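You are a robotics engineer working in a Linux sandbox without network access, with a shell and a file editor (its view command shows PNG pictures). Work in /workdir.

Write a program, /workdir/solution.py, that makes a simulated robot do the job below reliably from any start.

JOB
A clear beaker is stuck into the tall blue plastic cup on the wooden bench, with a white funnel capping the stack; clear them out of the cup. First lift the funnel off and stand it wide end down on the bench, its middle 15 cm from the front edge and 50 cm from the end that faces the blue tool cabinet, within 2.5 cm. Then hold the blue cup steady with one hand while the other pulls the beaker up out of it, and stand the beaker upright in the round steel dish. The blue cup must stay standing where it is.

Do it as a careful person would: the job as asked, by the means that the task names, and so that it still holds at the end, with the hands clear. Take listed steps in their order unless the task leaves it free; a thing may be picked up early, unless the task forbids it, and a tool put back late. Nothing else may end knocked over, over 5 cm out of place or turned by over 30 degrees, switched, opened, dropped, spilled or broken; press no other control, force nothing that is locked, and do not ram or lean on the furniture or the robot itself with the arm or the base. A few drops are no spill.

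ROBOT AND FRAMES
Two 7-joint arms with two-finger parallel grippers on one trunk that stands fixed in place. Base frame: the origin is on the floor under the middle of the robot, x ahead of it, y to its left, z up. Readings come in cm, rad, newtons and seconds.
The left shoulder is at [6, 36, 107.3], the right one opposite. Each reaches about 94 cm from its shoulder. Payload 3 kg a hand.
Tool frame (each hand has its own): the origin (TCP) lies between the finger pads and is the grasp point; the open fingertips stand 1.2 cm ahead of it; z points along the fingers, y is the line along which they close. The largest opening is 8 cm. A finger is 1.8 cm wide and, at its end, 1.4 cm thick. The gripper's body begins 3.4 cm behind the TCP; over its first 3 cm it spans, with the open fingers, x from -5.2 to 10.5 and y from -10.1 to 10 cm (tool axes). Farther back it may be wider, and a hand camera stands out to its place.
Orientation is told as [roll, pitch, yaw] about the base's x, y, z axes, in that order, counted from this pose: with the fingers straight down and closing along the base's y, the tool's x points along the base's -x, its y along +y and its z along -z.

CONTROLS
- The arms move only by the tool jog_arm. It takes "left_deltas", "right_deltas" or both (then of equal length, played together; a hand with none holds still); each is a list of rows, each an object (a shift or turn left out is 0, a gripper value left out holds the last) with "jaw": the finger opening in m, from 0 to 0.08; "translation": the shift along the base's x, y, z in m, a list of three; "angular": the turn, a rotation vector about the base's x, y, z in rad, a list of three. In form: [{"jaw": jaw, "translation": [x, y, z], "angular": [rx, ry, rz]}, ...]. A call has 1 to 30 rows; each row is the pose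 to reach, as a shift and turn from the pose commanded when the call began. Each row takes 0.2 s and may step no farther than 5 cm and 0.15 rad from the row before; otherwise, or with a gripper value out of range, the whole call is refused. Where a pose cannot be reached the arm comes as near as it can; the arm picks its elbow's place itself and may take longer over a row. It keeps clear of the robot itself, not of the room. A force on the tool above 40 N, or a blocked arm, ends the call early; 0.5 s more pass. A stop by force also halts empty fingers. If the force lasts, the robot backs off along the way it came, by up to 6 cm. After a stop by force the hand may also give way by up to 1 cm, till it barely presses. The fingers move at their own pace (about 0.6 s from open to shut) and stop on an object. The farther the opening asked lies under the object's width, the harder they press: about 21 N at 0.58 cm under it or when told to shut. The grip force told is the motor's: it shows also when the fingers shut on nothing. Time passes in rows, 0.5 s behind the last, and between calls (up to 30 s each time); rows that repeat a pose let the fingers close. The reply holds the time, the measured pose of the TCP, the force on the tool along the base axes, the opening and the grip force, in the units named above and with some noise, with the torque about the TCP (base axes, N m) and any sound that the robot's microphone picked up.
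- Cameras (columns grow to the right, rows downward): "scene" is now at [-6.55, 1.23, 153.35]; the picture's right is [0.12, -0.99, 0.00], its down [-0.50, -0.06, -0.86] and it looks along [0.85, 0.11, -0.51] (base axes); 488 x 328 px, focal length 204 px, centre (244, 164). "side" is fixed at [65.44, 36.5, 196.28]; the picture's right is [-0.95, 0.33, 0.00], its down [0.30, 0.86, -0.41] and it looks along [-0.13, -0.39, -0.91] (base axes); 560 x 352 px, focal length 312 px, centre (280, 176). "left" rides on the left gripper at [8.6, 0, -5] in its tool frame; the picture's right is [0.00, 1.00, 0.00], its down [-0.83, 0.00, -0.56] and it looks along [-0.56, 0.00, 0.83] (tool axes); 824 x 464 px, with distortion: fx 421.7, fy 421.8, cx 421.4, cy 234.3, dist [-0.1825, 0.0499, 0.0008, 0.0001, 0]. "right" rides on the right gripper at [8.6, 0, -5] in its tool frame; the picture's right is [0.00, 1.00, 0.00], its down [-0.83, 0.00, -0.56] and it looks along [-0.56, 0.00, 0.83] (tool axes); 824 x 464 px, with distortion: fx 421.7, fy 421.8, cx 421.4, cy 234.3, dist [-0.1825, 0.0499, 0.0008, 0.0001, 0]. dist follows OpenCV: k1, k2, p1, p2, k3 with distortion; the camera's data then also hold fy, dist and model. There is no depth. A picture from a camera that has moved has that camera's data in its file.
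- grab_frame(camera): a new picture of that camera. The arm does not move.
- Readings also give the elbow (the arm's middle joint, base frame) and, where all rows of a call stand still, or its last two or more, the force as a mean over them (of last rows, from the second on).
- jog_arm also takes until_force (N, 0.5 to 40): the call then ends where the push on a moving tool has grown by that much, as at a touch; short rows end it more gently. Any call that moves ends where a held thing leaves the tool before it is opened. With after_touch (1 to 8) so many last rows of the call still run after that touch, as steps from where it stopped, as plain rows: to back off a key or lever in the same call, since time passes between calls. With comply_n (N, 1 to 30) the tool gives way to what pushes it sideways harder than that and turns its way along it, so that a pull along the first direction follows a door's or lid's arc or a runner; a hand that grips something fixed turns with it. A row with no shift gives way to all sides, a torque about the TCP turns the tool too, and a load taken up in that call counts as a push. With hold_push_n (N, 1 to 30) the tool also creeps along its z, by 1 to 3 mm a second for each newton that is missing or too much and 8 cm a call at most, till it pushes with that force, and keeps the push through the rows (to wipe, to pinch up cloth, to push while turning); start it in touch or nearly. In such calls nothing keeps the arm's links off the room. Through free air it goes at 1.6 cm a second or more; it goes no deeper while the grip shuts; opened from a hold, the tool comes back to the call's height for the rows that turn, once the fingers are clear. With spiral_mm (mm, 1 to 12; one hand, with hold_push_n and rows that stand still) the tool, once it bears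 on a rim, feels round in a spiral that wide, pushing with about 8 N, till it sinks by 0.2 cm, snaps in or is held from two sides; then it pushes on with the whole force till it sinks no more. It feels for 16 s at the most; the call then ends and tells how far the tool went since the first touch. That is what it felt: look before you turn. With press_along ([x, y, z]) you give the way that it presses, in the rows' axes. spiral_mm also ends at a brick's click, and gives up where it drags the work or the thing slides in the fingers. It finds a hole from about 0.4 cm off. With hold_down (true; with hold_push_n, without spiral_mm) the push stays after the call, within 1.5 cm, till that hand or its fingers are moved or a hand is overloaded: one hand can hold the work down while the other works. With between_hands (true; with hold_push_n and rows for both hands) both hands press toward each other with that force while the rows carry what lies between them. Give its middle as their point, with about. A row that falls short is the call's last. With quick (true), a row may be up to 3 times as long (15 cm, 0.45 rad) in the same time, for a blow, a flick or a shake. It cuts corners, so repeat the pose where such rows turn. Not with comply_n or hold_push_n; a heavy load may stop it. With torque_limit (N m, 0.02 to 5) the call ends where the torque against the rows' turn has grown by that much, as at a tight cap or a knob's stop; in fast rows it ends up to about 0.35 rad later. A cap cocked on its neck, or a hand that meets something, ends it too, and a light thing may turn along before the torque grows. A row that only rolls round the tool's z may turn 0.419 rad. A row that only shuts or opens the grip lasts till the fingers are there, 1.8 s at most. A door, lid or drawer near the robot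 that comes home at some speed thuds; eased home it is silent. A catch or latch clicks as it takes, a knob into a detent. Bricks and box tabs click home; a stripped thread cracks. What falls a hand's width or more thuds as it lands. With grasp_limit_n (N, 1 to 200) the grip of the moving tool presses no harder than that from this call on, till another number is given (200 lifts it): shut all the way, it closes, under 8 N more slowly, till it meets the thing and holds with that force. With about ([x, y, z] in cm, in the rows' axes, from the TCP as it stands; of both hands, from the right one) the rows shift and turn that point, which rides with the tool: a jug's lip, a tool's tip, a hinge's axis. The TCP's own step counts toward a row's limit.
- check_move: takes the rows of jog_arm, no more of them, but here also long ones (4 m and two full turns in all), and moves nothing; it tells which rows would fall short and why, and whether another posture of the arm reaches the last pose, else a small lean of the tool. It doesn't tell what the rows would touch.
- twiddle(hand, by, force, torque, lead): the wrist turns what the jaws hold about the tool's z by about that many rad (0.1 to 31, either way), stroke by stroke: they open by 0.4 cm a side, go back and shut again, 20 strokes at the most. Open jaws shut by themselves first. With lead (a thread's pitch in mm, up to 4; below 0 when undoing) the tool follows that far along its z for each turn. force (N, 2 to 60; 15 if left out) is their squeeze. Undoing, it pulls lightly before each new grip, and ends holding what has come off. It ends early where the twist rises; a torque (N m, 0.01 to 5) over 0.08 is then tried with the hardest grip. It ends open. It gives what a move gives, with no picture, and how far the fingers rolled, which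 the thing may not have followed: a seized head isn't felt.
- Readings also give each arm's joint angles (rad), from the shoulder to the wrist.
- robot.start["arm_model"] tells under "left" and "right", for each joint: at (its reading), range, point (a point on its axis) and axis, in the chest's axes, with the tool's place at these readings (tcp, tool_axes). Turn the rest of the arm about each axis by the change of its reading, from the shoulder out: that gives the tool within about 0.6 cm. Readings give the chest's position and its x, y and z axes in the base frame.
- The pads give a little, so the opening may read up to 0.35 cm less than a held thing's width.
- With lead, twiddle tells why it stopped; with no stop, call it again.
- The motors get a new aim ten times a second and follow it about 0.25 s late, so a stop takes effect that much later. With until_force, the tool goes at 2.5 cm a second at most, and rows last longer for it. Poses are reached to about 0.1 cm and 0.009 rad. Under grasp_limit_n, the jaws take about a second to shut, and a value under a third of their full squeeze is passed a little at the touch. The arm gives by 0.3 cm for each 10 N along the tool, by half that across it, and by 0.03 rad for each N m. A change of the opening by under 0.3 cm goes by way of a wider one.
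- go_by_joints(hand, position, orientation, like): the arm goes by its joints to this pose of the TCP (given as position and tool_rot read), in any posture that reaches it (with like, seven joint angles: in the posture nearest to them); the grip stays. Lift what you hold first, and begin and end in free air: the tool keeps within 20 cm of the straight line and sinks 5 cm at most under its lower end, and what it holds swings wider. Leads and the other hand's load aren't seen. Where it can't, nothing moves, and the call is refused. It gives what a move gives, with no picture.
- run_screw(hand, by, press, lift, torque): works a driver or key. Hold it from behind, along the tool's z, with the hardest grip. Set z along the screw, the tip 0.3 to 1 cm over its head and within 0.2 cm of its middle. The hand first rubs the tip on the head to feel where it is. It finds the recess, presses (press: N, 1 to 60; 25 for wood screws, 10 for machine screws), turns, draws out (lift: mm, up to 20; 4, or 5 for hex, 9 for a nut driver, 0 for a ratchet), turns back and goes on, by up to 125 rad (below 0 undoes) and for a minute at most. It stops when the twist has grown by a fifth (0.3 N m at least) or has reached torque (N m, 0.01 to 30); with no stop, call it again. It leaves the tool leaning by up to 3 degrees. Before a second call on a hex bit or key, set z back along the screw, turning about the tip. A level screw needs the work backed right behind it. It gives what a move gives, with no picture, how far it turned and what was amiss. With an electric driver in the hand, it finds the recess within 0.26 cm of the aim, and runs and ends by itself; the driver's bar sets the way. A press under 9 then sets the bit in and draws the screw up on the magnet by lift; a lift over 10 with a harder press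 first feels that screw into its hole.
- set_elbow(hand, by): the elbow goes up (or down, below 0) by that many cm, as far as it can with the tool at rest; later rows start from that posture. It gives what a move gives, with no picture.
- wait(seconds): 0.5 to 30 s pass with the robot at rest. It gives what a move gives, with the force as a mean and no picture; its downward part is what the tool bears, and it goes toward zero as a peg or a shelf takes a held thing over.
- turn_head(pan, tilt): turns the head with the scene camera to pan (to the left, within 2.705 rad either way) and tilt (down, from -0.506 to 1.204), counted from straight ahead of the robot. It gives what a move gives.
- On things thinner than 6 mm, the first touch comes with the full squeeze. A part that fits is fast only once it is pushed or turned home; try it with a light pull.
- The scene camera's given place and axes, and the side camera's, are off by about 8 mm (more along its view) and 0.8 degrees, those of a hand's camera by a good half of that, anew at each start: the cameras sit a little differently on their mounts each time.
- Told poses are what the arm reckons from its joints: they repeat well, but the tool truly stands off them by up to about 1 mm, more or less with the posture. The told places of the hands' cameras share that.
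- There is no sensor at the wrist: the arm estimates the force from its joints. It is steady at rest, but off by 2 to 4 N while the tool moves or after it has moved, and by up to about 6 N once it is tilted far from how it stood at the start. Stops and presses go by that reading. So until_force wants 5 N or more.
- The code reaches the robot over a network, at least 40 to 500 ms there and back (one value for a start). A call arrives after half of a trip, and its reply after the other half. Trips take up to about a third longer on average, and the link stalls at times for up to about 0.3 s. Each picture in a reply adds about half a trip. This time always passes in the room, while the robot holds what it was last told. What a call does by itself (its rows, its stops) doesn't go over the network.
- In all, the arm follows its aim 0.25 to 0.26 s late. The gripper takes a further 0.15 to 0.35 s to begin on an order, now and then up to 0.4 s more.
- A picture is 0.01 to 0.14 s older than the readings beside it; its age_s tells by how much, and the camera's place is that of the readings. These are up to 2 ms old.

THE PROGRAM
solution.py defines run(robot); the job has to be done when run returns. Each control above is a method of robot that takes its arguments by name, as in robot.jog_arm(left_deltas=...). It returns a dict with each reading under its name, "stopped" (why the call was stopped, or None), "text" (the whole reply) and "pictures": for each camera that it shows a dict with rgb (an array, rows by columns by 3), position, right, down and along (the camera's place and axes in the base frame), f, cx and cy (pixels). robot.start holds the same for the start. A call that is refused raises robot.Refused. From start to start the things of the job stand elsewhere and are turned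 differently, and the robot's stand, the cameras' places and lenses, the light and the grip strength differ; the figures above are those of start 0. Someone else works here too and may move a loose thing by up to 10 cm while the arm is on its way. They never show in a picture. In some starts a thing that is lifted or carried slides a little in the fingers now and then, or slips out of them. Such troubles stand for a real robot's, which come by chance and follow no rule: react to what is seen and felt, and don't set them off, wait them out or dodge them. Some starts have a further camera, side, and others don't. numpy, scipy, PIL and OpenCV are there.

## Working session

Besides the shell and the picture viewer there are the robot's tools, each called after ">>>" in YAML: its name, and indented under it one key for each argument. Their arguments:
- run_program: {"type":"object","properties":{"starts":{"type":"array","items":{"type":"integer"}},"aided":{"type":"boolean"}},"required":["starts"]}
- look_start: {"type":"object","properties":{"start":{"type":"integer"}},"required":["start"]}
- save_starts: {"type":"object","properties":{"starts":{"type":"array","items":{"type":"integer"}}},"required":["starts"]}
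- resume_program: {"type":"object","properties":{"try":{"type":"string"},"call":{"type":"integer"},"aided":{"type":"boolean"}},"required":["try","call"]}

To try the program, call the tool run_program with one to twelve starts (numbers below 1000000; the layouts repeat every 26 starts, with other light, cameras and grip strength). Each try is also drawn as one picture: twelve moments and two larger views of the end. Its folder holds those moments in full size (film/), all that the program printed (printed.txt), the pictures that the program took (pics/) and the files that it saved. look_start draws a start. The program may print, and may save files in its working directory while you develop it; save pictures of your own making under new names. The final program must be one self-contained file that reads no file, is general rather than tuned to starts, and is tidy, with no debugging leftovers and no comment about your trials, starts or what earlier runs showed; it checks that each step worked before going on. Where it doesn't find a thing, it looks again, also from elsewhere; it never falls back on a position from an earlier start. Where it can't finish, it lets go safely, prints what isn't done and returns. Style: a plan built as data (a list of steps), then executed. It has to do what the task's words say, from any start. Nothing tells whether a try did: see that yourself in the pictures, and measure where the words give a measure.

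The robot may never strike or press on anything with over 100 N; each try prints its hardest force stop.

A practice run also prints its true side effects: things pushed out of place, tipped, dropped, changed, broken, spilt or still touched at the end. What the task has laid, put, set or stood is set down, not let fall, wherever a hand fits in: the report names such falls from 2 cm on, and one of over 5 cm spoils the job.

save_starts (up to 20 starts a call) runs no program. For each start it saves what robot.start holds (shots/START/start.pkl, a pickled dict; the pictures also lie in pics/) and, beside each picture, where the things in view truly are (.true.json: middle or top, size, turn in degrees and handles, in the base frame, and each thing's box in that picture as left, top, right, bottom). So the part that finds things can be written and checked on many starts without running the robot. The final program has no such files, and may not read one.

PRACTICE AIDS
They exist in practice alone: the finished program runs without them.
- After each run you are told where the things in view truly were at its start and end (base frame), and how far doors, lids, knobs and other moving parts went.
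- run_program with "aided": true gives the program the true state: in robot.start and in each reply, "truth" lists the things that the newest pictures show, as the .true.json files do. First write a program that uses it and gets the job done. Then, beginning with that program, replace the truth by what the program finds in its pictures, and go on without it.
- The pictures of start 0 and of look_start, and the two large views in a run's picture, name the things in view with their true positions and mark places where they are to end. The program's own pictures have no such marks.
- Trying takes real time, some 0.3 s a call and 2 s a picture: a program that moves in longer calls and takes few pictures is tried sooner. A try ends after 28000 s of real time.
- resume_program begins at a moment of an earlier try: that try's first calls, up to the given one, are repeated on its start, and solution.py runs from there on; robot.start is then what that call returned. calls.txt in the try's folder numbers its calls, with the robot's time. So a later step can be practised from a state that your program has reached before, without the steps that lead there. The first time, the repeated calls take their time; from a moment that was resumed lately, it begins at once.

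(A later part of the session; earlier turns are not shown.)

>>> run_program:
  starts: [1,3,7,11,18]

```text
start 1: the program ran to its end; ended at 188 s after 100 calls; force stops 0; side effects: sponge was pushed out of place; picture: runs/022_start1/film.png
truly, at the start (base frame, cm): funnel middle [56.3, 10.9, 115.2], turned 19.0 degrees; side bench top top [81.5, 0.0, 90.0], turned -90.0 degrees; water cup middle [55.3, 10.6, 97.5], turned 19.0 degrees; lab beaker middle [55.1, 10.5, 107.3], turned 19.0 degrees; steel dish middle [66.1, 26.3, 93.0], turned -70.0 degrees
truly, at the end (base frame, cm): funnel middle [65.1, -25.0, 96.2], turned 7.0 degrees; side bench top top [81.5, 0.0, 90.0], turned -90.0 degrees; water cup middle [55.3, 10.5, 97.5], turned 19.0 degrees; lab beaker middle [66.1, 26.2, 95.1], turned 19.0 degrees; steel dish middle [66.1, 26.3, 93.0], turned -70.0 degrees
truly, parts that move: right side bench drawer slides from 0 (shut) to 415 (open) mm: 0 at the start, 0 to 0 on the way, 0 at the end; torch switch slides from 0 (shut) to 10 (open) mm: 0 at the start, 0 to 0 on the way, 0 at the end; spray bottle trigger turns from 0 (shut) to 20 (open) degrees: -0 at the start, -0 to -0 on the way, -0 at the end; left side bench drawer slides from 0 (shut) to 415 (open) mm: 0 at the start, 0 to 0 on the way, 0 at the end
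Could not confirm the funnel's place: the funnel does not stand where it should.
Done: the funnel stands on its place and the beaker in the dish.

start 3: the program ran to its end; ended at 186 s after 101 calls; force stops 0; side effects: none; picture: runs/022_start3/film.png
truly, at the start (base frame, cm): funnel middle [85.6, 10.8, 115.2], turned 24.0 degrees; side bench top top [86.5, -5.0, 90.0], turned -90.0 degrees; water cup middle [84.7, 10.4, 97.5], turned 24.0 degrees; lab beaker middle [84.5, 10.3, 107.3], turned 24.0 degrees; steel dish middle [59.7, 24.2, 93.0], turned -171.0 degrees
truly, at the end (base frame, cm): funnel middle [70.0, -30.4, 96.2], turned -13.0 degrees; side bench top top [86.5, -5.0, 90.0], turned -90.0 degrees; water cup middle [84.7, 10.4, 97.5], turned 24.0 degrees; lab beaker middle [59.6, 24.1, 95.1], turned 24.0 degrees; steel dish middle [59.7, 24.2, 93.0], turned -171.0 degrees
truly, parts that move: spray bottle trigger turns from 0 (shut) to 20 (open) degrees: -0 at the start, -0 to -0 on the way, -0 at the end; right side bench drawer slides from 0 (shut) to 415 (open) mm: 0 at the start, 0 to 0 on the way, 0 at the end; torch switch slides from 0 (shut) to 10 (open) mm: 0 at the start, 0 to 0 on the way, 0 at the end; left side bench drawer slides from 0 (shut) to 415 (open) mm: 0 at the start, 0 to 0 on the way, 0 at the end
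Could not confirm the funnel's place: the funnel does not stand where it should.
Done: the funnel stands on its place and the beaker in the dish.

start 7: the program ran to its end; ended at 214 s after 100 calls; force stops 0; side effects: none; picture: runs/022_start7/film.png
truly, at the start (base frame, cm): funnel middle [52.4, 24.4, 115.2], turned -170.0 degrees; side bench top top [81.5, 0.0, 90.0], turned -90.0 degrees; water cup middle [53.4, 24.6, 97.5], turned -170.0 degrees; lab beaker middle [53.6, 24.6, 107.3], turned -170.0 degrees; steel dish middle [58.8, 55.8, 93.0], turned 47.0 degrees
truly, at the end (base frame, cm): funnel middle [63.2, -25.2, 96.2], turned 178.0 degrees; side bench top top [81.5, 0.0, 90.0], turned -90.0 degrees; water cup middle [53.4, 24.5, 97.5], turned -171.0 degrees; lab beaker middle [58.9, 55.8, 95.1], turned -171.0 degrees; steel dish middle [58.8, 55.8, 93.0], turned 47.0 degrees
truly, parts that move: right side bench drawer slides from 0 (shut) to 415 (open) mm: 0 at the start, 0 to 0 on the way, 0 at the end; torch switch slides from 0 (shut) to 10 (open) mm: 0 at the start, 0 to 0 on the way, 0 at the end; spray bottle trigger turns from 0 (shut) to 20 (open) degrees: -0 at the start, -0 to -0 on the way, -0 at the end; left side bench drawer slides from 0 (shut) to 415 (open) mm: 0 at the start, 0 to 0 on the way, 0 at the end
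Could not confirm the funnel's place: the funnel does not stand where it should.
Done: the funnel stands on its place and the beaker in the dish.

start 11: the program ran to its end; ended at 206 s after 101 calls; force stops 0; side effects: none; picture: runs/022_start11/film.png
truly, at the start (base frame, cm): funnel middle [70.4, 14.5, 115.2], turned -61.0 degrees; side bench top top [81.5, -5.0, 90.0], turned -90.0 degrees; water cup middle [69.9, 15.4, 97.5], turned -61.0 degrees; lab beaker middle [69.8, 15.6, 107.3], turned -61.0 degrees; steel dish middle [77.0, 49.5, 93.0], turned -117.0 degrees
truly, at the end (base frame, cm): funnel middle [63.7, -31.2, 96.2], turned -112.0 degrees; side bench top top [81.5, -5.0, 90.0], turned -90.0 degrees; water cup middle [69.9, 15.4, 97.5], turned -61.0 degrees; lab beaker middle [77.0, 49.7, 95.1], turned -61.0 degrees; steel dish middle [77.0, 49.5, 93.0], turned -117.0 degrees
truly, parts that move: left side bench drawer slides from 0 (shut) to 415 (open) mm: 0 at the start, 0 to 0 on the way, 0 at the end; right side bench drawer slides from 0 (shut) to 415 (open) mm: 0 at the start, 0 to 0 on the way, 0 at the end; torch switch slides from 0 (shut) to 10 (open) mm: 0 at the start, 0 to 0 on the way, 0 at the end; spray bottle trigger turns from 0 (shut) to 20 (open) degrees: -0 at the start, -0 to -0 on the way, -0 at the end
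Could not confirm the funnel's place: the funnel does not stand where it should.
Done: the funnel stands on its place and the beaker in the dish.

start 18: the program ran to its end; ended at 198 s after 101 calls; force stops 0; side effects: none; picture: runs/022_start18/film.png
truly, at the start (base frame, cm): funnel middle [70.9, 18.1, 115.2], turned -113.0 degrees; side bench top top [81.5, 0.0, 90.0], turned -90.0 degrees; water cup middle [71.3, 19.0, 97.5], turned -113.0 degrees; lab beaker middle [71.4, 19.1, 107.3], turned -113.0 degrees; steel dish middle [56.3, 34.3, 93.0], turned -93.0 degrees
truly, at the end (base frame, cm): funnel middle [63.8, -26.0, 96.2], turned -114.0 degrees; side bench top top [81.5, 0.0, 90.0], turned -90.0 degrees; water cup middle [71.3, 18.9, 97.5], turned -113.0 degrees; lab beaker middle [56.3, 34.5, 95.1], turned -114.0 degrees; steel dish middle [56.3, 34.3, 93.0], turned -93.0 degrees
truly, parts that move: left side bench drawer slides from 0 (shut) to 415 (open) mm: 0 at the start, 0 to 0 on the way, 0 at the end; right side bench drawer slides from 0 (shut) to 415 (open) mm: 0 at the start, 0 to 0 on the way, 0 at the end; torch switch slides from 0 (shut) to 10 (open) mm: 0 at the start, 0 to 0 on the way, 0 at the end; spray bottle trigger turns from 0 (shut) to 20 (open) degrees: -0 at the start, -0 to -0 on the way, -0 at the end
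Could not confirm the funnel's place: the funnel does not stand where it should.
Done: the funnel stands on its place and the beaker in the dish.
```

```bash
cd /workdir && ls && ls runs | tail -20 && wc -l src/*.py && cat build.sh && cat mkfault.sh
```

```text
__pycache__
build.sh
dev
final.py
mkfault.sh
pics
runs
shots
solution.py
src
start0
tools_list.py
015_start16
015_start20
015_start21
015_start22
015_start23
016_start16
017_start16
018_start16
019_start21
020_start23
021_start1
021_start11
021_start18
021_start3
021_start7
022_start1
022_start11
022_start18
022_start3
022_start7
   72 src/a_head.py
  176 src/b1_view.py
  175 src/b2_bench.py
  220 src/b3_things.py
  242 src/c_arm.py
  128 src/d_body.py
  486 src/e_job.py
 1499 total
#!/bin/sh
cd /workdir && cat src/a_head.py src/b*.py src/c_arm.py src/d_body.py src/e_job.py > final.py && cp final.py solution.py
[ "$1" = final ] || cat dev/wrap.py >> solution.py
python -c "import solution" && wc -l final.py
#!/bin/sh
cd /workdir && ./build.sh && cat dev/fault.py >> solution.py && echo "$1" >> solution.py && python -c "import solution"
```

```bash
cd /workdir && for d in runs/022_*; do echo == $d; grep -n "tilt" $d/out.txt | head -8; done
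```

```text
== runs/022_start1
== runs/022_start11
== runs/022_start18
== runs/022_start3
== runs/022_start7
```

```bash
cd /workdir && cat src/a_head.py src/b1_view.py src/b2_bench.py
```

```text
"""Clear a funnel and a stuck beaker out of a cup with two arms.

Lengths are in cm and angles in rad, in the robot's base frame.
"""
import itertools
import warnings
from collections import Counter
from contextlib import suppress
from dataclasses import astuple, dataclass, replace
from functools import cached_property

import cv2
import numpy as np
from scipy import ndimage
from scipy.spatial.transform import Rotation

HANDS = ("left", "right")
OTHER = {"left": "right", "right": "left"}
SIDE = {"left": 1.0, "right": -1.0}
UP = np.array([0.0, 0.0, 1.0])
FINGERS_DOWN = np.diag([-1.0, 1.0, -1.0])


class Setback(Exception):
    """A step did not work out and may be tried again."""


def unit(vectors):
    return vectors / np.maximum(np.linalg.norm(vectors, axis=-1, keepdims=True), 1e-9)


def turned(rotvec):
    return Rotation.from_rotvec(rotvec).as_matrix()


def turn_between(start, end):
    """The rotation vector, in base axes, from one orientation to another."""
    return Rotation.from_matrix(end @ np.swapaxes(start, -1, -2)).as_rotvec()


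def level(heading):
    """The level unit vector(s) with that heading."""
    return np.stack([np.cos(heading), np.sin(heading), np.zeros_like(heading)], -1)


def aimed(heading, dip, camera_up=False):
    """Tool axes with the fingers along a heading, dipped under level, and closing level."""
    heading, dip = np.asarray(heading, float), np.asarray(dip, float)
    z = level(heading) * np.cos(dip)[..., None] - UP * np.sin(dip)[..., None]
    y = level(heading + np.pi / 2) * np.where(camera_up, -1.0, 1.0)[..., None]
    return np.stack([np.cross(y, z), y, z], -1)


def bearing(start, end):
    return np.arctan2(end[1] - start[1], end[0] - start[0])


def apart(a, b):
    """The level distance of two points."""
    return float(np.hypot(a[0] - b[0], a[1] - b[1]))


def corner_distance(out, over):
    """Distance from a solid, given how far outside its side and over its top; below 0 inside."""
    return np.hypot(np.maximum(out, 0), np.maximum(over, 0)) + np.minimum(np.maximum(out, over), 0)


def bulk_distance(points, bulk):
    """Distance of points from cylinders (radius, low, high) round the z axis."""
    spokes, heights = np.hypot(points[..., 0], points[..., 1]), points[..., 2]
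    return np.min([corner_distance(spokes - radius, np.maximum(low - heights, heights - high))
                   for radius, low, high in bulk], 0)


# ---------------------------------------------------------------- pictures

WOOD_WARMTH = 0.36  # the wood's red less its blue, as a share of its brightness


@dataclass(eq=False)
class View:
    """One picture, with the camera's told place and colours put right by its mount and cast."""
    camera: str
    picture: dict
    told: tuple           # the camera's place and axes
    blockers: np.ndarray  # balls (x, y, z, radius) that may hide things
    pads: np.ndarray      # the outlines of the finger pads of the camera's own hand
    mount: np.ndarray     # shift and turn, in the camera's own axes
    cast: float

    def __post_init__(self):
        picture, (place, axes) = self.picture, self.told
        self.origin, self.axes = place + axes @ self.mount[:3], axes @ turned(self.mount[3:])
        self.focal = np.array([picture["f"], picture.get("fy", picture["f"])])
        self.centre = np.array([picture["cx"], picture["cy"]]) - 0.5
        self.dist = np.array(picture.get("dist", np.zeros(5)), float)
        self.size = np.array(picture["rgb"].shape[1::-1])

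    def project(self, points):
        """Pixel places of points; those behind or far beside the camera land far outside."""
        local = (points - self.origin) @ self.axes
        flat = local[..., :2] / np.maximum(local[..., 2:], 1e-3)
        squared = np.minimum((flat ** 2).sum(-1, keepdims=True), 4.0)
        k1, k2, p1, p2, k3 = self.dist
        gain = 1 + squared * (k1 + squared * (k2 + squared * k3)) + 2 * flat @ [[p2], [p1]]
        return np.clip((flat * gain + squared * [p2, p1]) * self.focal + self.centre, -9999, 9999)

    @cached_property
    def colours(self):
        balance = np.exp([-self.cast / 2, 0, self.cast / 2]).astype(np.float32)
        return (cv2.GaussianBlur(self.picture["rgb"].astype(np.float32), (0, 0), 0.7) + 8) * balance

    @cached_property
    def light(self):
        return self.colours.mean(-1)

    @cached_property
    def tint(self):
        return cv2.GaussianBlur(self.colours[..., 0] - self.colours[..., 2], (0, 0), 0.7) / WOOD_WARMTH

    @cached_property
    def warmth(self):
        """About 1 on wood, 0 on grey or white and -1 on the blue cup."""
        return self.tint / cv2.GaussianBlur(self.light, (0, 0), 0.7)

    @cached_property
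    def hidden_beyond(self):
        """For each pixel, the distance beyond which a blocker hides things."""
        depth = np.full(self.size[::-1], np.inf, np.float32)
        rays = self.blockers[:, :3] - self.origin
        distances = np.linalg.norm(rays, axis=1)
        for index in np.argsort(-distances):
            ray, distance, radius = rays[index], distances[index], self.blockers[index, 3]
            if ray @ self.axes[:, 2] > 0.3 * distance > 0.35 * radius:
                rim = ray + circle(ray / distance, 16) * radius / np.sqrt(1 - (radius / distance) ** 2)
                cv2.fillConvexPoly(depth, np.rint(self.project(self.origin + rim)).astype(np.int32), distance)
        return depth

    def frames(self, pixels):
        return ((pixels > 2) & (pixels < self.size - 3)).all(-1)

    def shows(self, points):
        pixels = self.project(points)
        near = np.linalg.norm(points - self.origin, axis=-1) < pick(self.hidden_beyond, pixels)
        return self.frames(pixels) & near

    def trace(self, outline):
        """Pixel places and outward pixel normals of an outline's rows (point, tangent, outward)."""
        points, tangents, outwards = np.moveaxis(outline, -2, 0)
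        pixels = self.project(points)
        normals = unit(self.project(points + 0.02 * tangents) - pixels)[..., ::-1] * [1, -1]
        side = ((self.project(points + 0.02 * outwards) - pixels) * normals).sum(-1, keepdims=True)
        return pixels, normals * np.sign(side)


def camera_pose(picture):
    return np.array(picture["position"], float), np.array([picture[way] for way in ("right", "down", "along")]).T


def circle(axis, count):
    """Unit vectors all round an axis."""
    first = unit(np.cross(axis, np.eye(3)[np.argmin(np.abs(axis))]))
    angles = np.arange(count)[:, None] * 2 * np.pi / count
    return first * np.cos(angles) + np.cross(axis, first) * np.sin(angles)


def pick(image, pixels):
    """The image's values at the nearest pixels."""
    column, row = np.moveaxis(np.clip(pixels + 0.5, 0, np.array(image.shape[1::-1]) - 1).astype(int), -1, 0)
    return image[row, column]


def straight_edge(start, end, outward, count):
    """The outline rows of a straight edge."""
    points = np.linspace(start, end, count)
    return np.stack(np.broadcast_arrays(points, unit(points[-1] - points[0]), outward), 1)


def growing_lighter(light, tint):
    return rise(light) / 0.2


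def growing_warmer(light, tint):
    return rise(tint) / 0.3


def growing_cooler(light, tint):
    return -rise(tint) / 0.3


def growing_unveiled(light, tint):
    warmth = tint / light
    return rise(warmth) / 0.12 * (np.roll(warmth, 4, 1) > 0.45)


def growing_veiled(light, tint):
    return growing_unveiled(light[:, ::-1], tint[:, ::-1])[:, ::-1]


def any_change(light, tint):
    return np.hypot(rise(light) / 0.15, np.maximum(rise(tint), 0) / 0.25)


def dark_line(light, tint):
    return (np.minimum(np.roll(light, 4, 1), np.roll(light, -4, 1)) - light) / 0.08


def rise(values):
    """How much the values that Edges.near samples grow outward over two pixels."""
    return np.roll(values, -2, 1) - np.roll(values, 2, 1)


@dataclass
class Edges:
    """Edges found in a picture for the rows of an outline; the weights run from 0 to 1."""
    pixels: np.ndarray
    normals: np.ndarray
    weights: np.ndarray

    @classmethod
    def near(cls, view, pixels, normals, reach, kind):
        """Find where kind(light, tint) peaks along the normals, within reach of the pixels."""
        steps = np.arange(-reach - 2, reach + 2.1, 0.5)
        places = (pixels[:, None] + steps[:, None] * normals[:, None]).transpose(2, 0, 1)[::-1]
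        light, tint = (ndimage.map_coordinates(image, places, order=1, mode="nearest")
                       for image in (view.light, view.tint))
        brightness = light.mean(1, keepdims=True)
        strengths = kind(light / brightness, tint / brightness)
        best = 4 + strengths[:, 4:-4].argmax(1)
        before, peak, after = (strengths[np.arange(len(best)), best + step] for step in (-1, 0, 1))
        shift = np.clip((before - after) / np.minimum(before + after - 2 * peak, -1e-6) / 4, -0.25, 0.25)
        found = pixels + (steps[best] + shift)[:, None] * normals
        return cls(found, normals, np.clip(peak, 0, 1) * (peak >= np.maximum(before, after)) * view.frames(found))

    def misfit(self, pixels):
        return ((pixels - self.pixels) * self.normals).sum(1) * self.weights


def best_fit(misfit, start, guess, spread):
    """The values that make a misfit small, leaving outliers aside and keeping near a guess."""
    values = np.array(start, float)
    for scale in (4.0, 2.0, 1.0, 0.7):
        errors = misfit(values)
        slopes = np.array([misfit(values + step) - errors for step in np.diag(1e-3 * spread)]) * 1e3
        weighted = slopes / (1 + (errors / scale) ** 2)
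        values = values - spread * np.linalg.solve(weighted @ slopes.T + np.eye(len(values)),
                                                   weighted @ errors + (values - guess) / spread)
    return values


# ---------------------------------------------------------------- the bench and the cameras' mounts

FROM_FRONT_EDGE, FROM_CABINET_END = 15.0, 50.0
BENCH_HEIGHT, BOARD_THICKNESS, BEVEL = 90.0, 4.0, 0.4
BOARD_POINTS = (90, 60, 40, 40)  # looked for on its front, back, right and left edge
# Edges of a dark finger pad in the tool frame, y counted from its face: start, end, outward, points.
PAD_EDGES = [
    ((0.70, 0.34, 1.19), (0.70, 0.80, 1.19), (0.6, 0, 0.8), 12),
    ((0.90, 0.94, -0.32), (0.90, 0.94, 0.85), (0, 1, 0), 14),
    ((0.75, 0.83, -0.47), (-0.60, 0.83, -0.47), (0, 1, 0), 12),
    ((-0.91, 0.22, -0.44), (-0.91, 0.72, -0.44), (-0.6, 0, -0.8), 6)]
MOUNT_SPREAD = np.array([0.27, 0.27, 0.55, 0.005, 0.005, 0.005])
CAMERAS = (*HANDS, "scene")


@dataclass
class Bench:
    """The bench's board. Its edges are measured along its own axes: inward, and to the left."""
    yaw: float
    front: float
    back: float
    right: float
    left: float
    top: float = BENCH_HEIGHT
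    thickness: float = BOARD_THICKNESS

    @cached_property
    def axes(self):
        return turned(self.yaw * UP)

    def place(self, inward, leftward):
        return np.stack(np.broadcast_arrays(inward, leftward, self.top), -1) @ self.axes.T

    def grid(self, step, margin):
        inward = np.arange(self.front + margin, self.back - margin, step)
        return self.place(inward[:, None], np.arange(self.right + margin, self.left - margin, step))

    def distance(self, points):
        """Distance of points from the bench and from the wall behind it."""
        inward = points @ self.axes[:, 0]
        return np.minimum(corner_distance(self.front - inward, points[..., 2] - self.top), self.back - inward)

    def outline(self):
        """Where the wood ends, seen from above and in front."""
        inward, leftward = self.axes.T[:2]
        front, back = (self.place(edge, [self.right + 3, self.left - 3])
                       for edge in (self.front, self.back - BEVEL))
        right, left = (self.place([self.front + 2, self.back - 2], edge)
                       for edge in (self.right + BEVEL, self.left - BEVEL))
        edges = (front - self.thickness * UP, -inward), (back, inward), (right, -leftward), (left, leftward)
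        return np.concatenate([straight_edge(*ends, outward, count)
                               for (ends, outward), count in zip(edges, BOARD_POINTS)])


def colour_cast(view):
    """The warmth that grey has in a picture which shows much grey and much wood."""
    counts, bounds = np.histogram(view.warmth * WOOD_WARMTH + view.cast, np.arange(-0.5, 1.0, 0.01))
    counts, gap = ndimage.gaussian_filter1d(counts.astype(float), 3), round(100 * WOOD_WARMTH)
    return bounds[np.argmax(counts[:-gap] * counts[gap:])] + 0.005


def best_span(places, scores):
    """The range of places whose scores add up to the most, and that sum."""
    low = places.min()
    sums = np.append(0, np.cumsum(np.bincount((places - low).astype(int), scores)))
    end = np.argmax(sums - np.minimum.accumulate(sums))
    start = np.argmin(sums[:end + 1])
    return low + start, low + end, sums[end] - sums[start]


def rough_bench(views):
    """The rectangle at bench height that best covers what the pictures show as wood."""
    grid = np.stack(np.broadcast_arrays(np.arange(20, 160)[:, None], np.arange(-130, 130), BENCH_HEIGHT), -1)
    points = grid.reshape(-1, 3)
    votes = np.array([view.shows(points) * np.sign(pick(view.warmth, view.project(points)) - 0.5) for view in views])
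    scores = np.sign(votes.sum(0))
    # In front, the board's face and the shelf under it show wood too, but not to all cameras alike.
    wary = np.where(votes.min(0) < 0, -0.6, votes.max(0))
    candidates = []
    for yaw in np.radians(np.arange(-20, 21)):
        inward, leftward, _ = (points @ turned(yaw * UP)).T
        front, back, right, left = 60, 100, -200, 200
        for _ in range(2):
            right, left, _ = best_span(leftward, scores * (inward > front) * (inward < back))
            between = (leftward > right) * (leftward < left)
            (front, _, total), (_, back, _) = best_span(inward, wary * between), best_span(inward, scores * between)
        candidates.append((total, yaw, front + 1, back, right, left))
    bench = Bench(*max(candidates)[1:])
    if bench.back - bench.front < 30 or bench.left - bench.right < 80:
        raise Setback("the bench was not found")
    return bench


def pad_outlines(place, axes, width):
    """The outlines of the two finger pads of a hand."""
    rows = np.concatenate([straight_edge(*edge) for edge in PAD_EDGES])
    rows[:, 0, 1] += width / 2
    rows = np.stack([rows, rows * [1, -1, 1]]) @ axes.T
    rows[:, :, 0] += place
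    return rows


def rough_mount(views):
    """The mount that puts a hand's pads where the pictures of its camera show them."""
    shifts = np.stack(np.meshgrid(np.arange(-60, 61), np.arange(-70, 71)), -1).reshape(-1, 1, 2)
    found = []
    for finger in range(2):
        score = 0
        for view in views:
            pixels, normals = view.trace(view.pads[finger])
            outer, inner = (pick(view.light, pixels + shifts + step * normals) for step in (2, -2))
            score = score + (np.clip(np.log(outer / inner), -0.3, 0.7) * view.frames(pixels + shifts)).sum(1)
        found.append((pixels + shifts[score.argmax()], normals, np.ones(len(pixels))))
    edges = Edges(*map(np.concatenate, zip(*found)))
    points = np.concatenate(views[-1].pads)[:, 0]
    return best_fit(lambda mount: edges.misfit(replace(views[-1], mount=mount).project(points)),
                    views[-1].mount, np.zeros(6), MOUNT_SPREAD)


def calibrate(views):
    """Fit the bench and the cameras' mounts to the edges of the board and of the finger pads."""
    mounts = {"scene": np.zeros(6)}
    for hand in HANDS:
        mounts[hand] = rough_mount([view for view in views if view.camera == hand])
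    views = [replace(view, mount=mounts[view.camera]) for view in views]
    pads = [view.pads.reshape(-1, 3, 3) for view in views]
    bench = astuple(rough_bench(views))
    values = np.concatenate([bench] + [mounts[camera] for camera in CAMERAS])
    guess = np.concatenate([bench, np.zeros(18)])
    spread = np.concatenate([[0.05, 3, 3, 3, 3, 1, 0.2], MOUNT_SPREAD, MOUNT_SPREAD, 1.8 * MOUNT_SPREAD])

    def unpack(values):
        return Bench(*values[:7]), dict(zip(CAMERAS, values[7:].reshape(3, 6)))

    def placed(values):
        bench, mounts = unpack(values)
        return bench.outline(), [replace(view, mount=mounts[view.camera]) for view in views]

    def misfit(values):
        board, cameras = placed(values)
        return np.concatenate([edges.misfit(camera.project(rows[:, 0]))
                               for camera, pad, pair in zip(cameras, pads, found)
                               for edges, rows in zip(pair, (board, pad))])

    for reach in (18, 12, 6, 3, 2):
        board, cameras = placed(values)
        found = []
        for view, camera, pad in zip(views, cameras, pads):
            wood = Edges.near(view, *camera.trace(board), reach, growing_cooler)
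            wood.weights *= view.shows(board[:, 0])
            fingers = Edges.near(view, *camera.trace(pad), min(reach, 4), growing_lighter)
            found.append((wood, fingers))
        values = best_fit(misfit, values, guess, spread)
    edge_of = np.repeat(np.arange(4), BOARD_POINTS)
    seen = np.bincount(edge_of, sum(wood.weights > 0.4 for wood, _ in found))
    shown = np.bincount(edge_of, sum(view.shows(board[:, 0]) for view in views))
    if (seen < 0.4 * shown + 10).any():
        raise Setback("the edges of the bench were not found")
    return unpack(values)


def funnel_place(bench, views):
    """The place that the job gives the funnel, measured from the end with the blue cabinet."""
    blueness = []
    for edge, outward in ((bench.right, -1), (bench.left, 1)):
        beside = bench.place(np.linspace(bench.front, bench.back, 12)[:, None], edge + outward * np.arange(8, 40, 4))
        points = (beside - np.arange(0, 50, 10)[:, None, None, None] * UP).reshape(-1, 3)
        blueness.append(sum((pick(blue(view), view.project(points)) * view.shows(points)).mean()
                            for view in views))
    if max(blueness) < 0.1 + 2 * min(blueness):
        raise Setback("the blue cabinet was not found")
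    leftward = bench.right + FROM_CABINET_END if blueness[0] > blueness[1] else bench.left - FROM_CABINET_END
    return bench.place(bench.front + FROM_FRONT_EDGE, leftward)
```

```bash
cd /workdir && cat src/b3_things.py src/c_arm.py
```

```text
# ---------------------------------------------------------------- finding the things

def blue(view):
    return np.clip(-1.5 * view.warmth - 0.3, 0, 1)


def colourless(view):
    return np.clip(1.6 - 2 * np.abs(view.warmth), 0, 1)


def veiled(view):
    """Wood that is seen through glass, which takes some of its colour."""
    share = view.warmth / np.median(view.warmth[view.warmth > 0.5])
    return ndimage.grey_opening(np.interp(share, [0.3, 0.5, 0.75, 0.95], [0, 1, 1, 0]), 5)


@dataclass(frozen=True)
class Shape:
    """A kind of thing that is round about its axis."""
    name: str
    profile: tuple   # (radius, height) of what shows of it, from the foot upward
    bulk: tuple      # cylinders (radius, low, high) that cover it
    mask: object     # gives an image of how well each pixel suits it, from 0 to 1
    inset: float     # how far inside the outline that mask is read
    edge: object     # what its outline looks like, going outward
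    enough: float    # the share of its outline that has to be seen
    fallen: tuple = None  # the tilt and the height of its foot when it lies on its side

    @property
    def radius(self):
        return max(radius for radius, _, _ in self.bulk)

    def silhouette(self, eye):
        """Points and tangents of the outline that an eye sees, all in the thing's own frame."""
        corners = np.array(self.profile, float)
        runs = unit(np.diff(corners, axis=0))
        faces = np.vstack([[0, -1], runs[:, ::-1] * [1, -1], [0, 1]])
        rows = []
        for (radius, height), below, above in zip(corners, faces, faces[1:]):
            spokes = circle(UP, round(2 * np.pi * radius / 0.5))
            sight = np.stack([spokes @ eye - radius, np.full(len(spokes), eye[2] - height)])
            if above[1] > below[1]:
                rows += [(radius * spoke + height * UP, np.cross(UP, spoke))
                         for spoke in spokes[(below @ sight > 0) != (above @ sight > 0)]]
        for start, end, run, (out, up) in zip(corners, corners[1:], runs, faces[1:]):
            for radius, height in np.linspace(start, end, round(np.linalg.norm(end - start) / 0.5) + 2)[1:-1]:
                cosine = (radius - up / out * (eye[2] - height)) / max(np.hypot(*eye[:2]), 1e-6)
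                if abs(cosine) < 1:
                    rows += [(radius * spoke + height * UP, run[0] * spoke + run[1] * UP)
                             for spoke in level(bearing((0, 0), eye) + np.arccos(cosine) * np.array([-1, 1]))]
        return np.swapaxes(rows, 0, 1)


CUP = Shape("cup", ((3.24, 0.15), (3.85, 15.0)), ((3.85, 0, 15.0),), blue, 0.7, growing_warmer, 0.45)
DISH = Shape("dish", ((6.95, 5.85), (6.95, 6.0)), ((7.0, 0, 6.0),), colourless, 0.7, growing_warmer, 0.45)
# Of the clear beaker, only the rim shows everywhere; its whole glass shows against the wood.
BEAKER = Shape("beaker", ((3.45, 9.39), (3.45, 9.4)), ((3.6, 0, 9.5),), None, 0.0, dark_line, 0.35)
GLASS = Shape("beaker", ((3.3, 0.1), (3.35, 9.4)), BEAKER.bulk, veiled, 0.7, growing_unveiled, 0.4, (np.pi / 2, 3.35))
MOUTH = replace(BEAKER, edge=growing_veiled)
FUNNEL = Shape("funnel", ((5.73, 0.0), (5.73, 0.6), (0.84, 7.2), (0.6, 12.5)),
               ((7.8, 0, 1.0), (5.6, 1.0, 2.5), (3.8, 2.5, 5.0), (2.2, 5.0, 7.0), (1.0, 7.0, 12.6)),
               colourless, 0.5, any_change, 0.52, (1.96, 5.3))
# How far a fit may take a thing from where it is expected: x, y, z and the two tilts.
STANDING = np.array([2.0, 2.0, 0.1, 1e-4, 1e-4])
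PERCHED = np.array([2.0, 2.0, 0.4, 0.05, 0.05])
LYING = np.array([2.0, 2.0, 0.2, 0.2, 0.2])
BEAKER_IN_CUP, FUNNEL_ON_STACK, DISH_FLOOR = 12.5, 19.0, 0.35  # heights of feet over the bench


@dataclass(frozen=True, eq=False)
class Thing:
    """Where a thing is, and which share of its outline the pictures support."""
    shape: Shape
    foot: np.ndarray
    tilt: tuple = (0.0, 0.0)  # about the base's x and y
    support: float = 0.0

    @cached_property
    def frame(self):
        return turned([*self.tilt, 0])

    @property
    def seen(self):
        return self.support > self.shape.enough

    @property
    def fallen(self):
        return np.hypot(*self.tilt) > 1.0

    def at(self, height):
        return self.foot + height * self.frame[:, 2]

    def distance(self, points):
        return bulk_distance(((points - self.foot) @ self.frame).astype(np.float32), self.shape.bulk)

    def outline(self, eye):
        """The rows (point, tangent, outward) of the outline that an eye sees."""
        eye = (eye - self.foot) @ self.frame
        points, tangents = self.shape.silhouette(eye)
        low, high = self.shape.profile[0][1], self.shape.profile[-1][1]
        cores = np.clip(points[:, 2:], 0.9 * low + 0.1 * high, 0.1 * low + 0.9 * high) * UP
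        outwards = unit(np.cross(tangents, points - eye))
        outwards *= np.sign((outwards * (points - cores)).sum(1, keepdims=True))
        rows = np.stack([points, tangents, outwards], 1) @ self.frame.T
        rows[:, 0] += self.foot
        return rows

    def fitted(self, views, spread=STANDING, reaches=(1.2, 0.5, 0.25)):
        """The thing moved onto the edges near its outline."""
        def moved(values):
            return Thing(self.shape, values[:3], tuple(values[3:]))

        def misfit(values):
            then = moved(values)
            return np.concatenate([edges.misfit(view.project(then.foot + points @ then.frame.T)) / slack
                                   for view, points, edges, slack in found])

        guess = values = np.array([*self.foot, *self.tilt])
        for reach in reaches:
            now, found = moved(values), []
            for view in views:
                rows = now.outline(view.origin)
                rows = rows[view.shows(rows[:, 0])]
                scale = view.focal[0] / np.linalg.norm(now.at(np.mean(self.shape.profile, 0)[1]) - view.origin)
                edges = Edges.near(view, *view.trace(rows), max(round(reach * scale), 2), self.shape.edge)
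                found.append((view, (rows[:, 0] - now.foot) @ now.frame, edges, max(1.0, 0.06 * scale)))
            values = best_fit(misfit, values, guess, spread)
        weights = np.concatenate([edges.weights for _, _, edges, _ in found])
        agreed = (np.abs(misfit(values)) < 1.2 * weights) & (weights > 0.4)
        return replace(moved(values), support=agreed.sum() / max(len(agreed), 40))


def sightings(shape, views, feet, tilts, count):
    """The few likeliest places of a thing, out of some tilts and a grid of places for its foot."""
    scores = np.zeros((len(tilts), *feet.shape[:2]))
    for view in views:
        mask = shape.mask(view)
        for index, row, column in itertools.product(range(len(tilts)), *(range(0, n, 20) for n in feet.shape[:2])):
            tile = np.s_[row:row + 20, column:column + 20]
            middle = feet[tile].mean((0, 1))
            rows = Thing(shape, middle, tilts[index]).outline(view.origin)
            rows = rows[::len(rows) // 20]
            points, outwards = rows[:, 0] + (feet[tile] - middle)[:, :, None], rows[:, 2]
            inner, outer = (pick(mask, view.project(points + step * outwards)) for step in (-shape.inset, 0.9))
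            scores[index][tile] += ((inner - outer) * view.shows(points)).mean(-1)
    peaks = np.where(scores == ndimage.maximum_filter(scores, (1, 7, 7)), scores, -1)
    return [Thing(shape, feet[row, column], tilts[index])
            for index, row, column in zip(*np.unravel_index(np.argsort(-peaks, axis=None)[:count], peaks.shape))]


def perched(shape, views, *feet):
    for foot in feet:
        yield Thing(shape, foot).fitted(views, PERCHED)


def standing(shape, views, bench):
    for thing in sightings(shape, views, bench.grid(1.0, 1.0), [(0.0, 0.0)], 4):
        yield thing.fitted(views)


def lying(shape, views, bench):
    tilt, height = shape.fallen
    for thing in sightings(shape, views, bench.grid(1.5, 0.0) + height * UP, tilt * circle(UP, 16)[:, :2], 14):
        yield thing.fitted(views, LYING)


def loose_beakers(views, bench):
    """Where glass veils the wood; the open end does so less than the wall beside it."""
    veils = [(view, veiled(view)) for view in views]
    for glass in itertools.chain(standing(GLASS, views, bench), lying(GLASS, views, bench)):
        core = np.linspace(glass.at(1.5), glass.at(8.0), 14)
        filled = np.mean([pick(veil, view.project(core)) * view.shows(core) for view, veil in veils]) > 0.3
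        mouth = replace(glass, shape=MOUTH).fitted(views, LYING / 8, reaches=(0.4,))
        yield replace(glass, shape=BEAKER, support=(glass.seen and filled) * (glass.support + mouth.support))


def find(*searches):
    """The best supported thing of the first search that sees one."""
    for things in searches:
        best = max(things, key=lambda thing: thing.support)
        if best.seen:
            return best
    raise Setback(f"the {best.shape.name} was not found")


def find_all(views, bench):
    cup, dish = (find(standing(shape, views, bench)) for shape in (CUP, DISH))
    funnel = find(perched(FUNNEL, views, cup.at(FUNNEL_ON_STACK)),
                  standing(FUNNEL, views, bench), lying(FUNNEL, views, bench))
    beaker = Thing(BEAKER, cup.at(BEAKER_IN_CUP))
    if funnel.foot[2] < beaker.foot[2]:
        beaker = find(perched(BEAKER, views, beaker.foot, dish.at(DISH_FLOOR)), loose_beakers(views, bench))
    return {thing.shape: thing for thing in (cup, dish, funnel, beaker)}


class Clutter:
    """Whatever else stands on the bench: the space over it through which no picture shows wood."""

    def __init__(self, views, bench, known):
        floor = bench.grid(1.0, 1.5)
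        space = floor[:, :, None] + np.arange(1.0, 36.0)[:, None] * UP
        solid = np.ones(space.shape[:3], bool)
        for thing in known:
            solid[thing.distance(space).min(2) < 1.5] = False
        for view in views:
            hues = np.diff(np.log(cv2.GaussianBlur(view.colours, (0, 0), 0.7)))
            usual = np.median(pick(hues, view.project(floor[view.shows(floor)])), 0)
            wood = ndimage.binary_opening(np.linalg.norm(hues - usual, axis=-1) < 0.12, np.ones((3, 3)))
            solid[solid] = ~(view.shows(space[solid]) & pick(wood, view.project(space[solid])))
        solid[..., 0] = ndimage.binary_opening(solid[..., 0], np.ones((2, 2)))
        self.corner, self.axes = space[0, 0, 0], bench.axes
        self.distances = ndimage.distance_transform_edt(~np.logical_and.accumulate(solid, axis=2)) - 1.0

    def distance(self, points):
        places = (points - self.corner) @ self.axes
        cells = np.clip(np.rint(places), 0, np.array(self.distances.shape) - 1)
        return np.hypot(self.distances[tuple(np.moveaxis(cells, -1, 0).astype(int))],
                        np.linalg.norm(places - cells, axis=-1))


# ---------------------------------------------------------------- the arms

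# Balls that cover the right arm, stretched upward: link, place from the shoulder, radius.
LINK_BALLS = [
    (2, 0, 0, 17, 5.8), (3, 0, 0, 24, 5.8), (3, 8.2, 5.8, 31.6, 5.7), (3, 6, 0, 31.6, 5.8),
    (4, 8.2, -5.8, 31.6, 5.7), (4, 0, 0, 40, 5.8), (5, 0, 0, 47, 5.8), (5, 0, 4.5, 52, 4.8),
    (5, 0, 8, 57, 4.0), (5, 0, 9, 63, 4.0), (5, 0, 8.2, 70, 5.2), (5, 0, 3, 70, 5.4),
    (6, 0, -0.7, 70, 5.2), (6, -4.4, 0, 69.5, 5.2), (6, -8.8, 0, 66.3, 5.0),
    (6, -8.8, 0, 72, 4.8), (7, -8.8, 0, 77.5, 4.7)]
# Balls that cover the hand, in the tool frame: what stands out from it, then palm and fingers.
FITTING_BALLS = [
    (9.2, 0, -6.1, 2.1), (6.6, 0, -7.3, 1.0), (4.3, 0, -8.2, 1.0), (0, -6.2, -12.7, 3.0),
    (0, 6.2, -12.7, 3.0), (-3.6, -3.3, -6.3, 2.0), (-3.6, 0, -6.3, 2.0), (-3.6, 3.3, -6.3, 2.0)]
PALM_BALLS = (
    [(0, y, -5.3, 2.3) for y in np.linspace(-8.2, 8.2, 7)]
    + [(0, y, -8.4, 2.7) for y in np.linspace(-7.9, 7.9, 6)]
    + [(0, y, 0.3, 1.1) for y in (-4.7, 4.7)] + [(0, y, -1.8, 1.3) for y in (-5.2, 5.2)])
STRAIGHT_ELBOW, FOLDED_ELBOW = 0.467, 2.7


class Arm:
    """Kinematics and bulk of one arm, for many postures at once."""

    def __init__(self, hand, readings):
        model = readings["arm_model"][hand]
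        chest, axes = np.array(readings["chest position"]), np.array(readings["chest axes"])
        self.hand = hand
        self.at = np.array(model["at"])
        self.low, self.high = np.array(model["range"]).T
        self.points = np.array(model["point"]) @ axes + chest
        self.axes = unit(np.array(model["axis"]) @ axes)
        self.skews = np.cross(np.eye(3), self.axes[:, None])
        self.tcp = np.array(model["tcp"]) @ axes + chest
        self.tool = Rotation.from_matrix((np.array(model["tool_axes"]) @ axes).T).as_matrix()
        self.shoulder = self.points[0]

        stretched = self.frames(np.zeros((1, 7)))
        balls = []
        for link, x, y, z, radius in LINK_BALLS:
            turn, shift = (part[0] for part in stretched[link - 1])
            place = self.shoulder + [x, -SIDE[hand] * y, z]
            balls.append((link - 1, *turn.T @ (place - shift), radius))
        for *place, radius in FITTING_BALLS + PALM_BALLS:
            balls.append((6, *self.tcp + self.tool @ place, radius))
        balls = np.array(balls)
        self.ball_links, self.ball_places, self.radii = balls[:, 0], balls[:, 1:4], balls[:, 4]

    def frames(self, joints):
        turn, shift, frames = np.eye(3), np.zeros(3), []
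        for angle, point, skew in zip((joints - self.at).T, self.points, self.skews):
            angle = angle[:, None, None]
            after = turn @ (np.eye(3) + np.sin(angle) * skew + (1 - np.cos(angle)) * (skew @ skew))
            turn, shift = after, shift + turn @ point - after @ point
            frames.append((turn, shift))
        return frames

    def pose(self, joints):
        turn, shift = self.frames(joints)[-1]
        return turn @ self.tcp + shift, turn @ self.tool

    def balls(self, joints):
        return np.concatenate(
            [self.ball_places[self.ball_links == link] @ turn.transpose(0, 2, 1) + shift[:, None]
             for link, (turn, shift) in enumerate(self.frames(joints))], 1)

    def bulk(self, joints):
        """The balls (x, y, z, radius) of one posture."""
        return np.column_stack([self.balls(joints[None])[0], self.radii])

    def solve(self, joints, place, axes, rounds):
        """Go toward the poses by least joint motion, as the robot does; also tell the miss."""
        for round_ in range(rounds + 1):
            frames = self.frames(joints)
            turn, shift = frames[-1]
            tcp = turn @ self.tcp + shift
            error = np.hstack([(place - tcp) / 100, turn_between(turn @ self.tool, axes)])
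            if round_ == rounds:
                return joints, np.linalg.norm(error * [100, 100, 100, 15, 15, 15], axis=1)
            spins = np.stack([r @ axis for (r, _), axis in zip(frames, self.axes)], 1)
            hubs = np.stack([r @ point + t for (r, t), point in zip(frames, self.points)], 1)
            effect = np.concatenate([np.cross(spins, tcp[:, None] - hubs) / 100, spins], 2)
            weights = np.linalg.solve(effect.transpose(0, 2, 1) @ effect + 2e-5 * np.eye(6),
                                      error[..., None])
            step = (effect @ weights)[..., 0]
            step *= 0.4 / np.maximum(np.abs(step).max(1, keepdims=True), 0.4)
            joints = np.clip(joints + step, self.low, self.high)

    def follow(self, joints, poses):
        """The postures along straight tool moves through the poses, and the worst miss."""
        track, worst = [joints], np.zeros(len(joints))
        for place, axes in poses:
            start, start_axes = self.pose(joints)
            shift, turn = place - start, turn_between(start_axes, axes)
            length = np.maximum(np.linalg.norm(shift, axis=1) / 3.5, np.linalg.norm(turn, axis=1) / 0.2)
            count = int(np.ceil(max(np.percentile(length, 90), 1)))
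            for part in np.arange(1, count + 1) / count:
                joints, miss = self.solve(joints, start + shift * part, turned(turn * part) @ start_axes, 3)
                track.append(joints)
                worst = np.maximum(worst, miss)
        return np.stack(track, 1), worst

    def guesses(self, place, rng):
        """Varied postures that point the arm roughly at the places."""
        spread = rng.normal(size=(len(place), 7)) * [0, 0.35, 0.8, 0.35, 0, 0.4, 0]
        joints = spread + [0, 0.6, 0, 1.6, 0, 0.6, 0]
        joints[:, 0] = -SIDE[self.hand] * bearing(self.shoulder, place.T) - 0.6 * joints[:, 2]
        for wrist in (4, 6):
            joints[:, wrist] = rng.uniform(self.low[wrist], self.high[wrist], len(place))
        return np.clip(joints, self.low, self.high)

    def slack(self, joints):
        """How far the nearest joint is from the end of its range."""
        return np.minimum(joints - self.low, self.high - joints).min(-1)


# ---------------------------------------------------------------- keeping clear

MAST_PLACE, MAST_BULK = np.array([-7.5, 0.0, 0.0]), ((4.0, 70.0, 150.0), (9.0, 145.0, 165.0))


@dataclass
class Room:
    """What an arm has to keep clear of. Palm and fingers may go near the handled things."""
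    bench: Bench
    clutter: Clutter
    things: list
    handled: list
    other_arm: np.ndarray  # its balls (x, y, z, radius)

    def distance(self, points):
        """Distance of points from the other arm and from what is on the bench and not handled."""
        gaps = np.min([obstacle.distance(points) for obstacle in (self.clutter, *self.things)], 0)
        for ball in self.other_arm.astype(np.float32):
            offset = points - ball[:3]
            gaps = np.minimum(gaps, np.sqrt(np.einsum("...i,...i", offset, offset)) - ball[3] - 0.7)
        return gaps

    def clearance(self, arm, joints):
        """The least gap in each posture."""
        balls = arm.balls(joints.reshape(-1, 7)).astype(np.float32)
        gaps = np.min([self.bench.distance(balls), self.distance(balls),
                       bulk_distance(balls - MAST_PLACE, MAST_BULK)], 0)
        behind_palm = np.s_[:, :-len(PALM_BALLS)]
        for thing in self.handled:
            gaps[behind_palm] = np.minimum(gaps[behind_palm], thing.distance(balls[behind_palm]) + 0.7)
        return (gaps - arm.radii).min(1).reshape(joints.shape[:-1])


@dataclass
class Move:
    """A chosen way of doing something: its settings, the posture at its key pose, its cost."""
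    hand: str
    settings: dict
    joints: np.ndarray
    entry: np.ndarray
    cost: float


def search(arm, joints_now, ranges, layout, rng, samples=1500):
    """The cheapest Move within the ranges of its settings, or None.

    layout(settings) gives the key pose, the ways that lead on from it as (poses, room) with
    the way in (backward) first, and the cost of the settings themselves.
    """
    low, high = np.array(list(ranges.values()), float).T
    values = rng.uniform(low, high, (samples, len(low)))
    joints = arm.guesses(layout(dict(zip(ranges, values.T)))[0][0], rng)
    best = None
    for rounds, spread in ((30, 0.12), (14, 0.06), (12, 0.03), (10, 0.0)):
        key, ways, _ = layout(dict(zip(ranges, values.T)))
        joints, miss = arm.solve(joints, *key, rounds)
        near = np.argsort(miss)[:max(int((miss < 0.1).sum()), 40)]
        values, joints, miss = values[near], joints[near], miss[near]
        rough = miss + strain(arm, joints[:, None], ways[0][1].clearance(arm, joints))
        near = np.argsort(rough)[:220]
        values, joints, miss = values[near], joints[near], miss[near]

        _, ways, cost = layout(dict(zip(ranges, values.T)))
        tracks, gap = [], np.inf
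        for poses, room in ways:
            track, worst = arm.follow(joints, poses)
            tracks.append(track)
            miss, gap = np.maximum(miss, worst), np.minimum(gap, room.clearance(arm, track).min(1))
        entry, every = tracks[0][:, -1], np.concatenate(tracks, 1)
        travel = sum(np.linalg.norm(np.diff(track, axis=1), axis=2).sum(1) for track in tracks)
        cost = (cost + strain(arm, every, gap) + 5 * miss + 0.08 * travel
                + 0.08 * np.linalg.norm(entry - joints_now, axis=1))
        sound = (miss < 0.08) & (gap > 0.4) & (arm.slack(every).min(1) > 0.02)
        order = np.argsort(cost + 10 * ~sound)
        first = order[0]
        if sound[first] and (best is None or cost[first] < best.cost):
            best = Move(arm.hand, dict(zip(ranges, values[first])), joints[first], entry[first], cost[first])
        parents = np.repeat(order[:25], 8)
        values = np.clip(values[parents] + rng.normal(size=(len(parents), len(low))) * spread * (high - low),
                         low, high)
        joints = joints[parents] + rng.normal(size=(len(parents), 7)) * 2 * spread
    return best


def strain(arm, track, gap):
    """What it costs to pass near obstacles, near the joints' ends or with a stretched arm."""
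    bend = np.maximum(track[..., 3].min(1) - STRAIGHT_ELBOW, 0)
    return (4 * np.exp(-np.maximum(gap, 0) / 1.2) - np.minimum(gap, 0)
            + 3 * np.exp(-arm.slack(track).min(1) / 0.1) + 3 * np.exp(-bend / 0.15))


def joint_route(arm, start, end, room, rng):
    """Postures that lead from start to end in straight joint moves through free air, or None."""
    ends = np.array([start, end])
    end_gaps = room.clearance(arm, ends)

    def free(froms, tos, margin):
        tracks = np.linspace(froms, tos, int(np.abs(tos - froms).max() / 0.1) + 4, axis=1)
        away = np.linalg.norm(tracks[:, :, None] - ends, axis=-1)
        wanted = np.minimum(margin, (end_gaps - 0.3 + 4 * away).min(-1))
        return (room.clearance(arm, tracks) >= wanted).all(1)

    for margin in (4.0, 2.5, 2.5, 2.0, 1.5):
        trees = [[start]], [[end]]
        for _ in range(8):
            pairs = list(itertools.product(*trees))
            pairs = [pairs[index] for index in rng.permutation(len(pairs))[:40]]
            tips = np.array([(out[-1], back[-1]) for out, back in pairs])
            routes = [np.array(out + back[::-1])
                      for out, back in itertools.compress(pairs, free(tips[:, 0], tips[:, 1], margin))]
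            if routes:
                route, kept = min(routes, key=lambda r: np.linalg.norm(np.diff(r, axis=0), axis=1).sum()), []
                while len(route) > 1:
                    seen = free(np.tile(route[0], (len(route) - 1, 1)), route[1:], margin)
                    route = route[1 + np.flatnonzero(seen).max(initial=0):]
                    kept.append(route[0])
                return kept
            for tree in trees:
                paths = [tree[index] for index in rng.integers(len(tree), size=120)]
                froms = np.array([path[-1] for path in paths])
                tos = np.clip(froms + 0.3 * rng.normal(size=froms.shape), arm.low + 0.1, arm.high - 0.1)
                worth = np.minimum(room.clearance(arm, tos), 12) - 3 * np.linalg.norm(tos - ends.mean(0), axis=1)
                good = np.flatnonzero(free(froms, tos, margin) & (tos[:, 3] < FOLDED_ELBOW))
                tree[:] = [paths[i] + [tos[i]] for i in good[np.argsort(-worth[good])[:12]]] + tree[:3]
    return None
```

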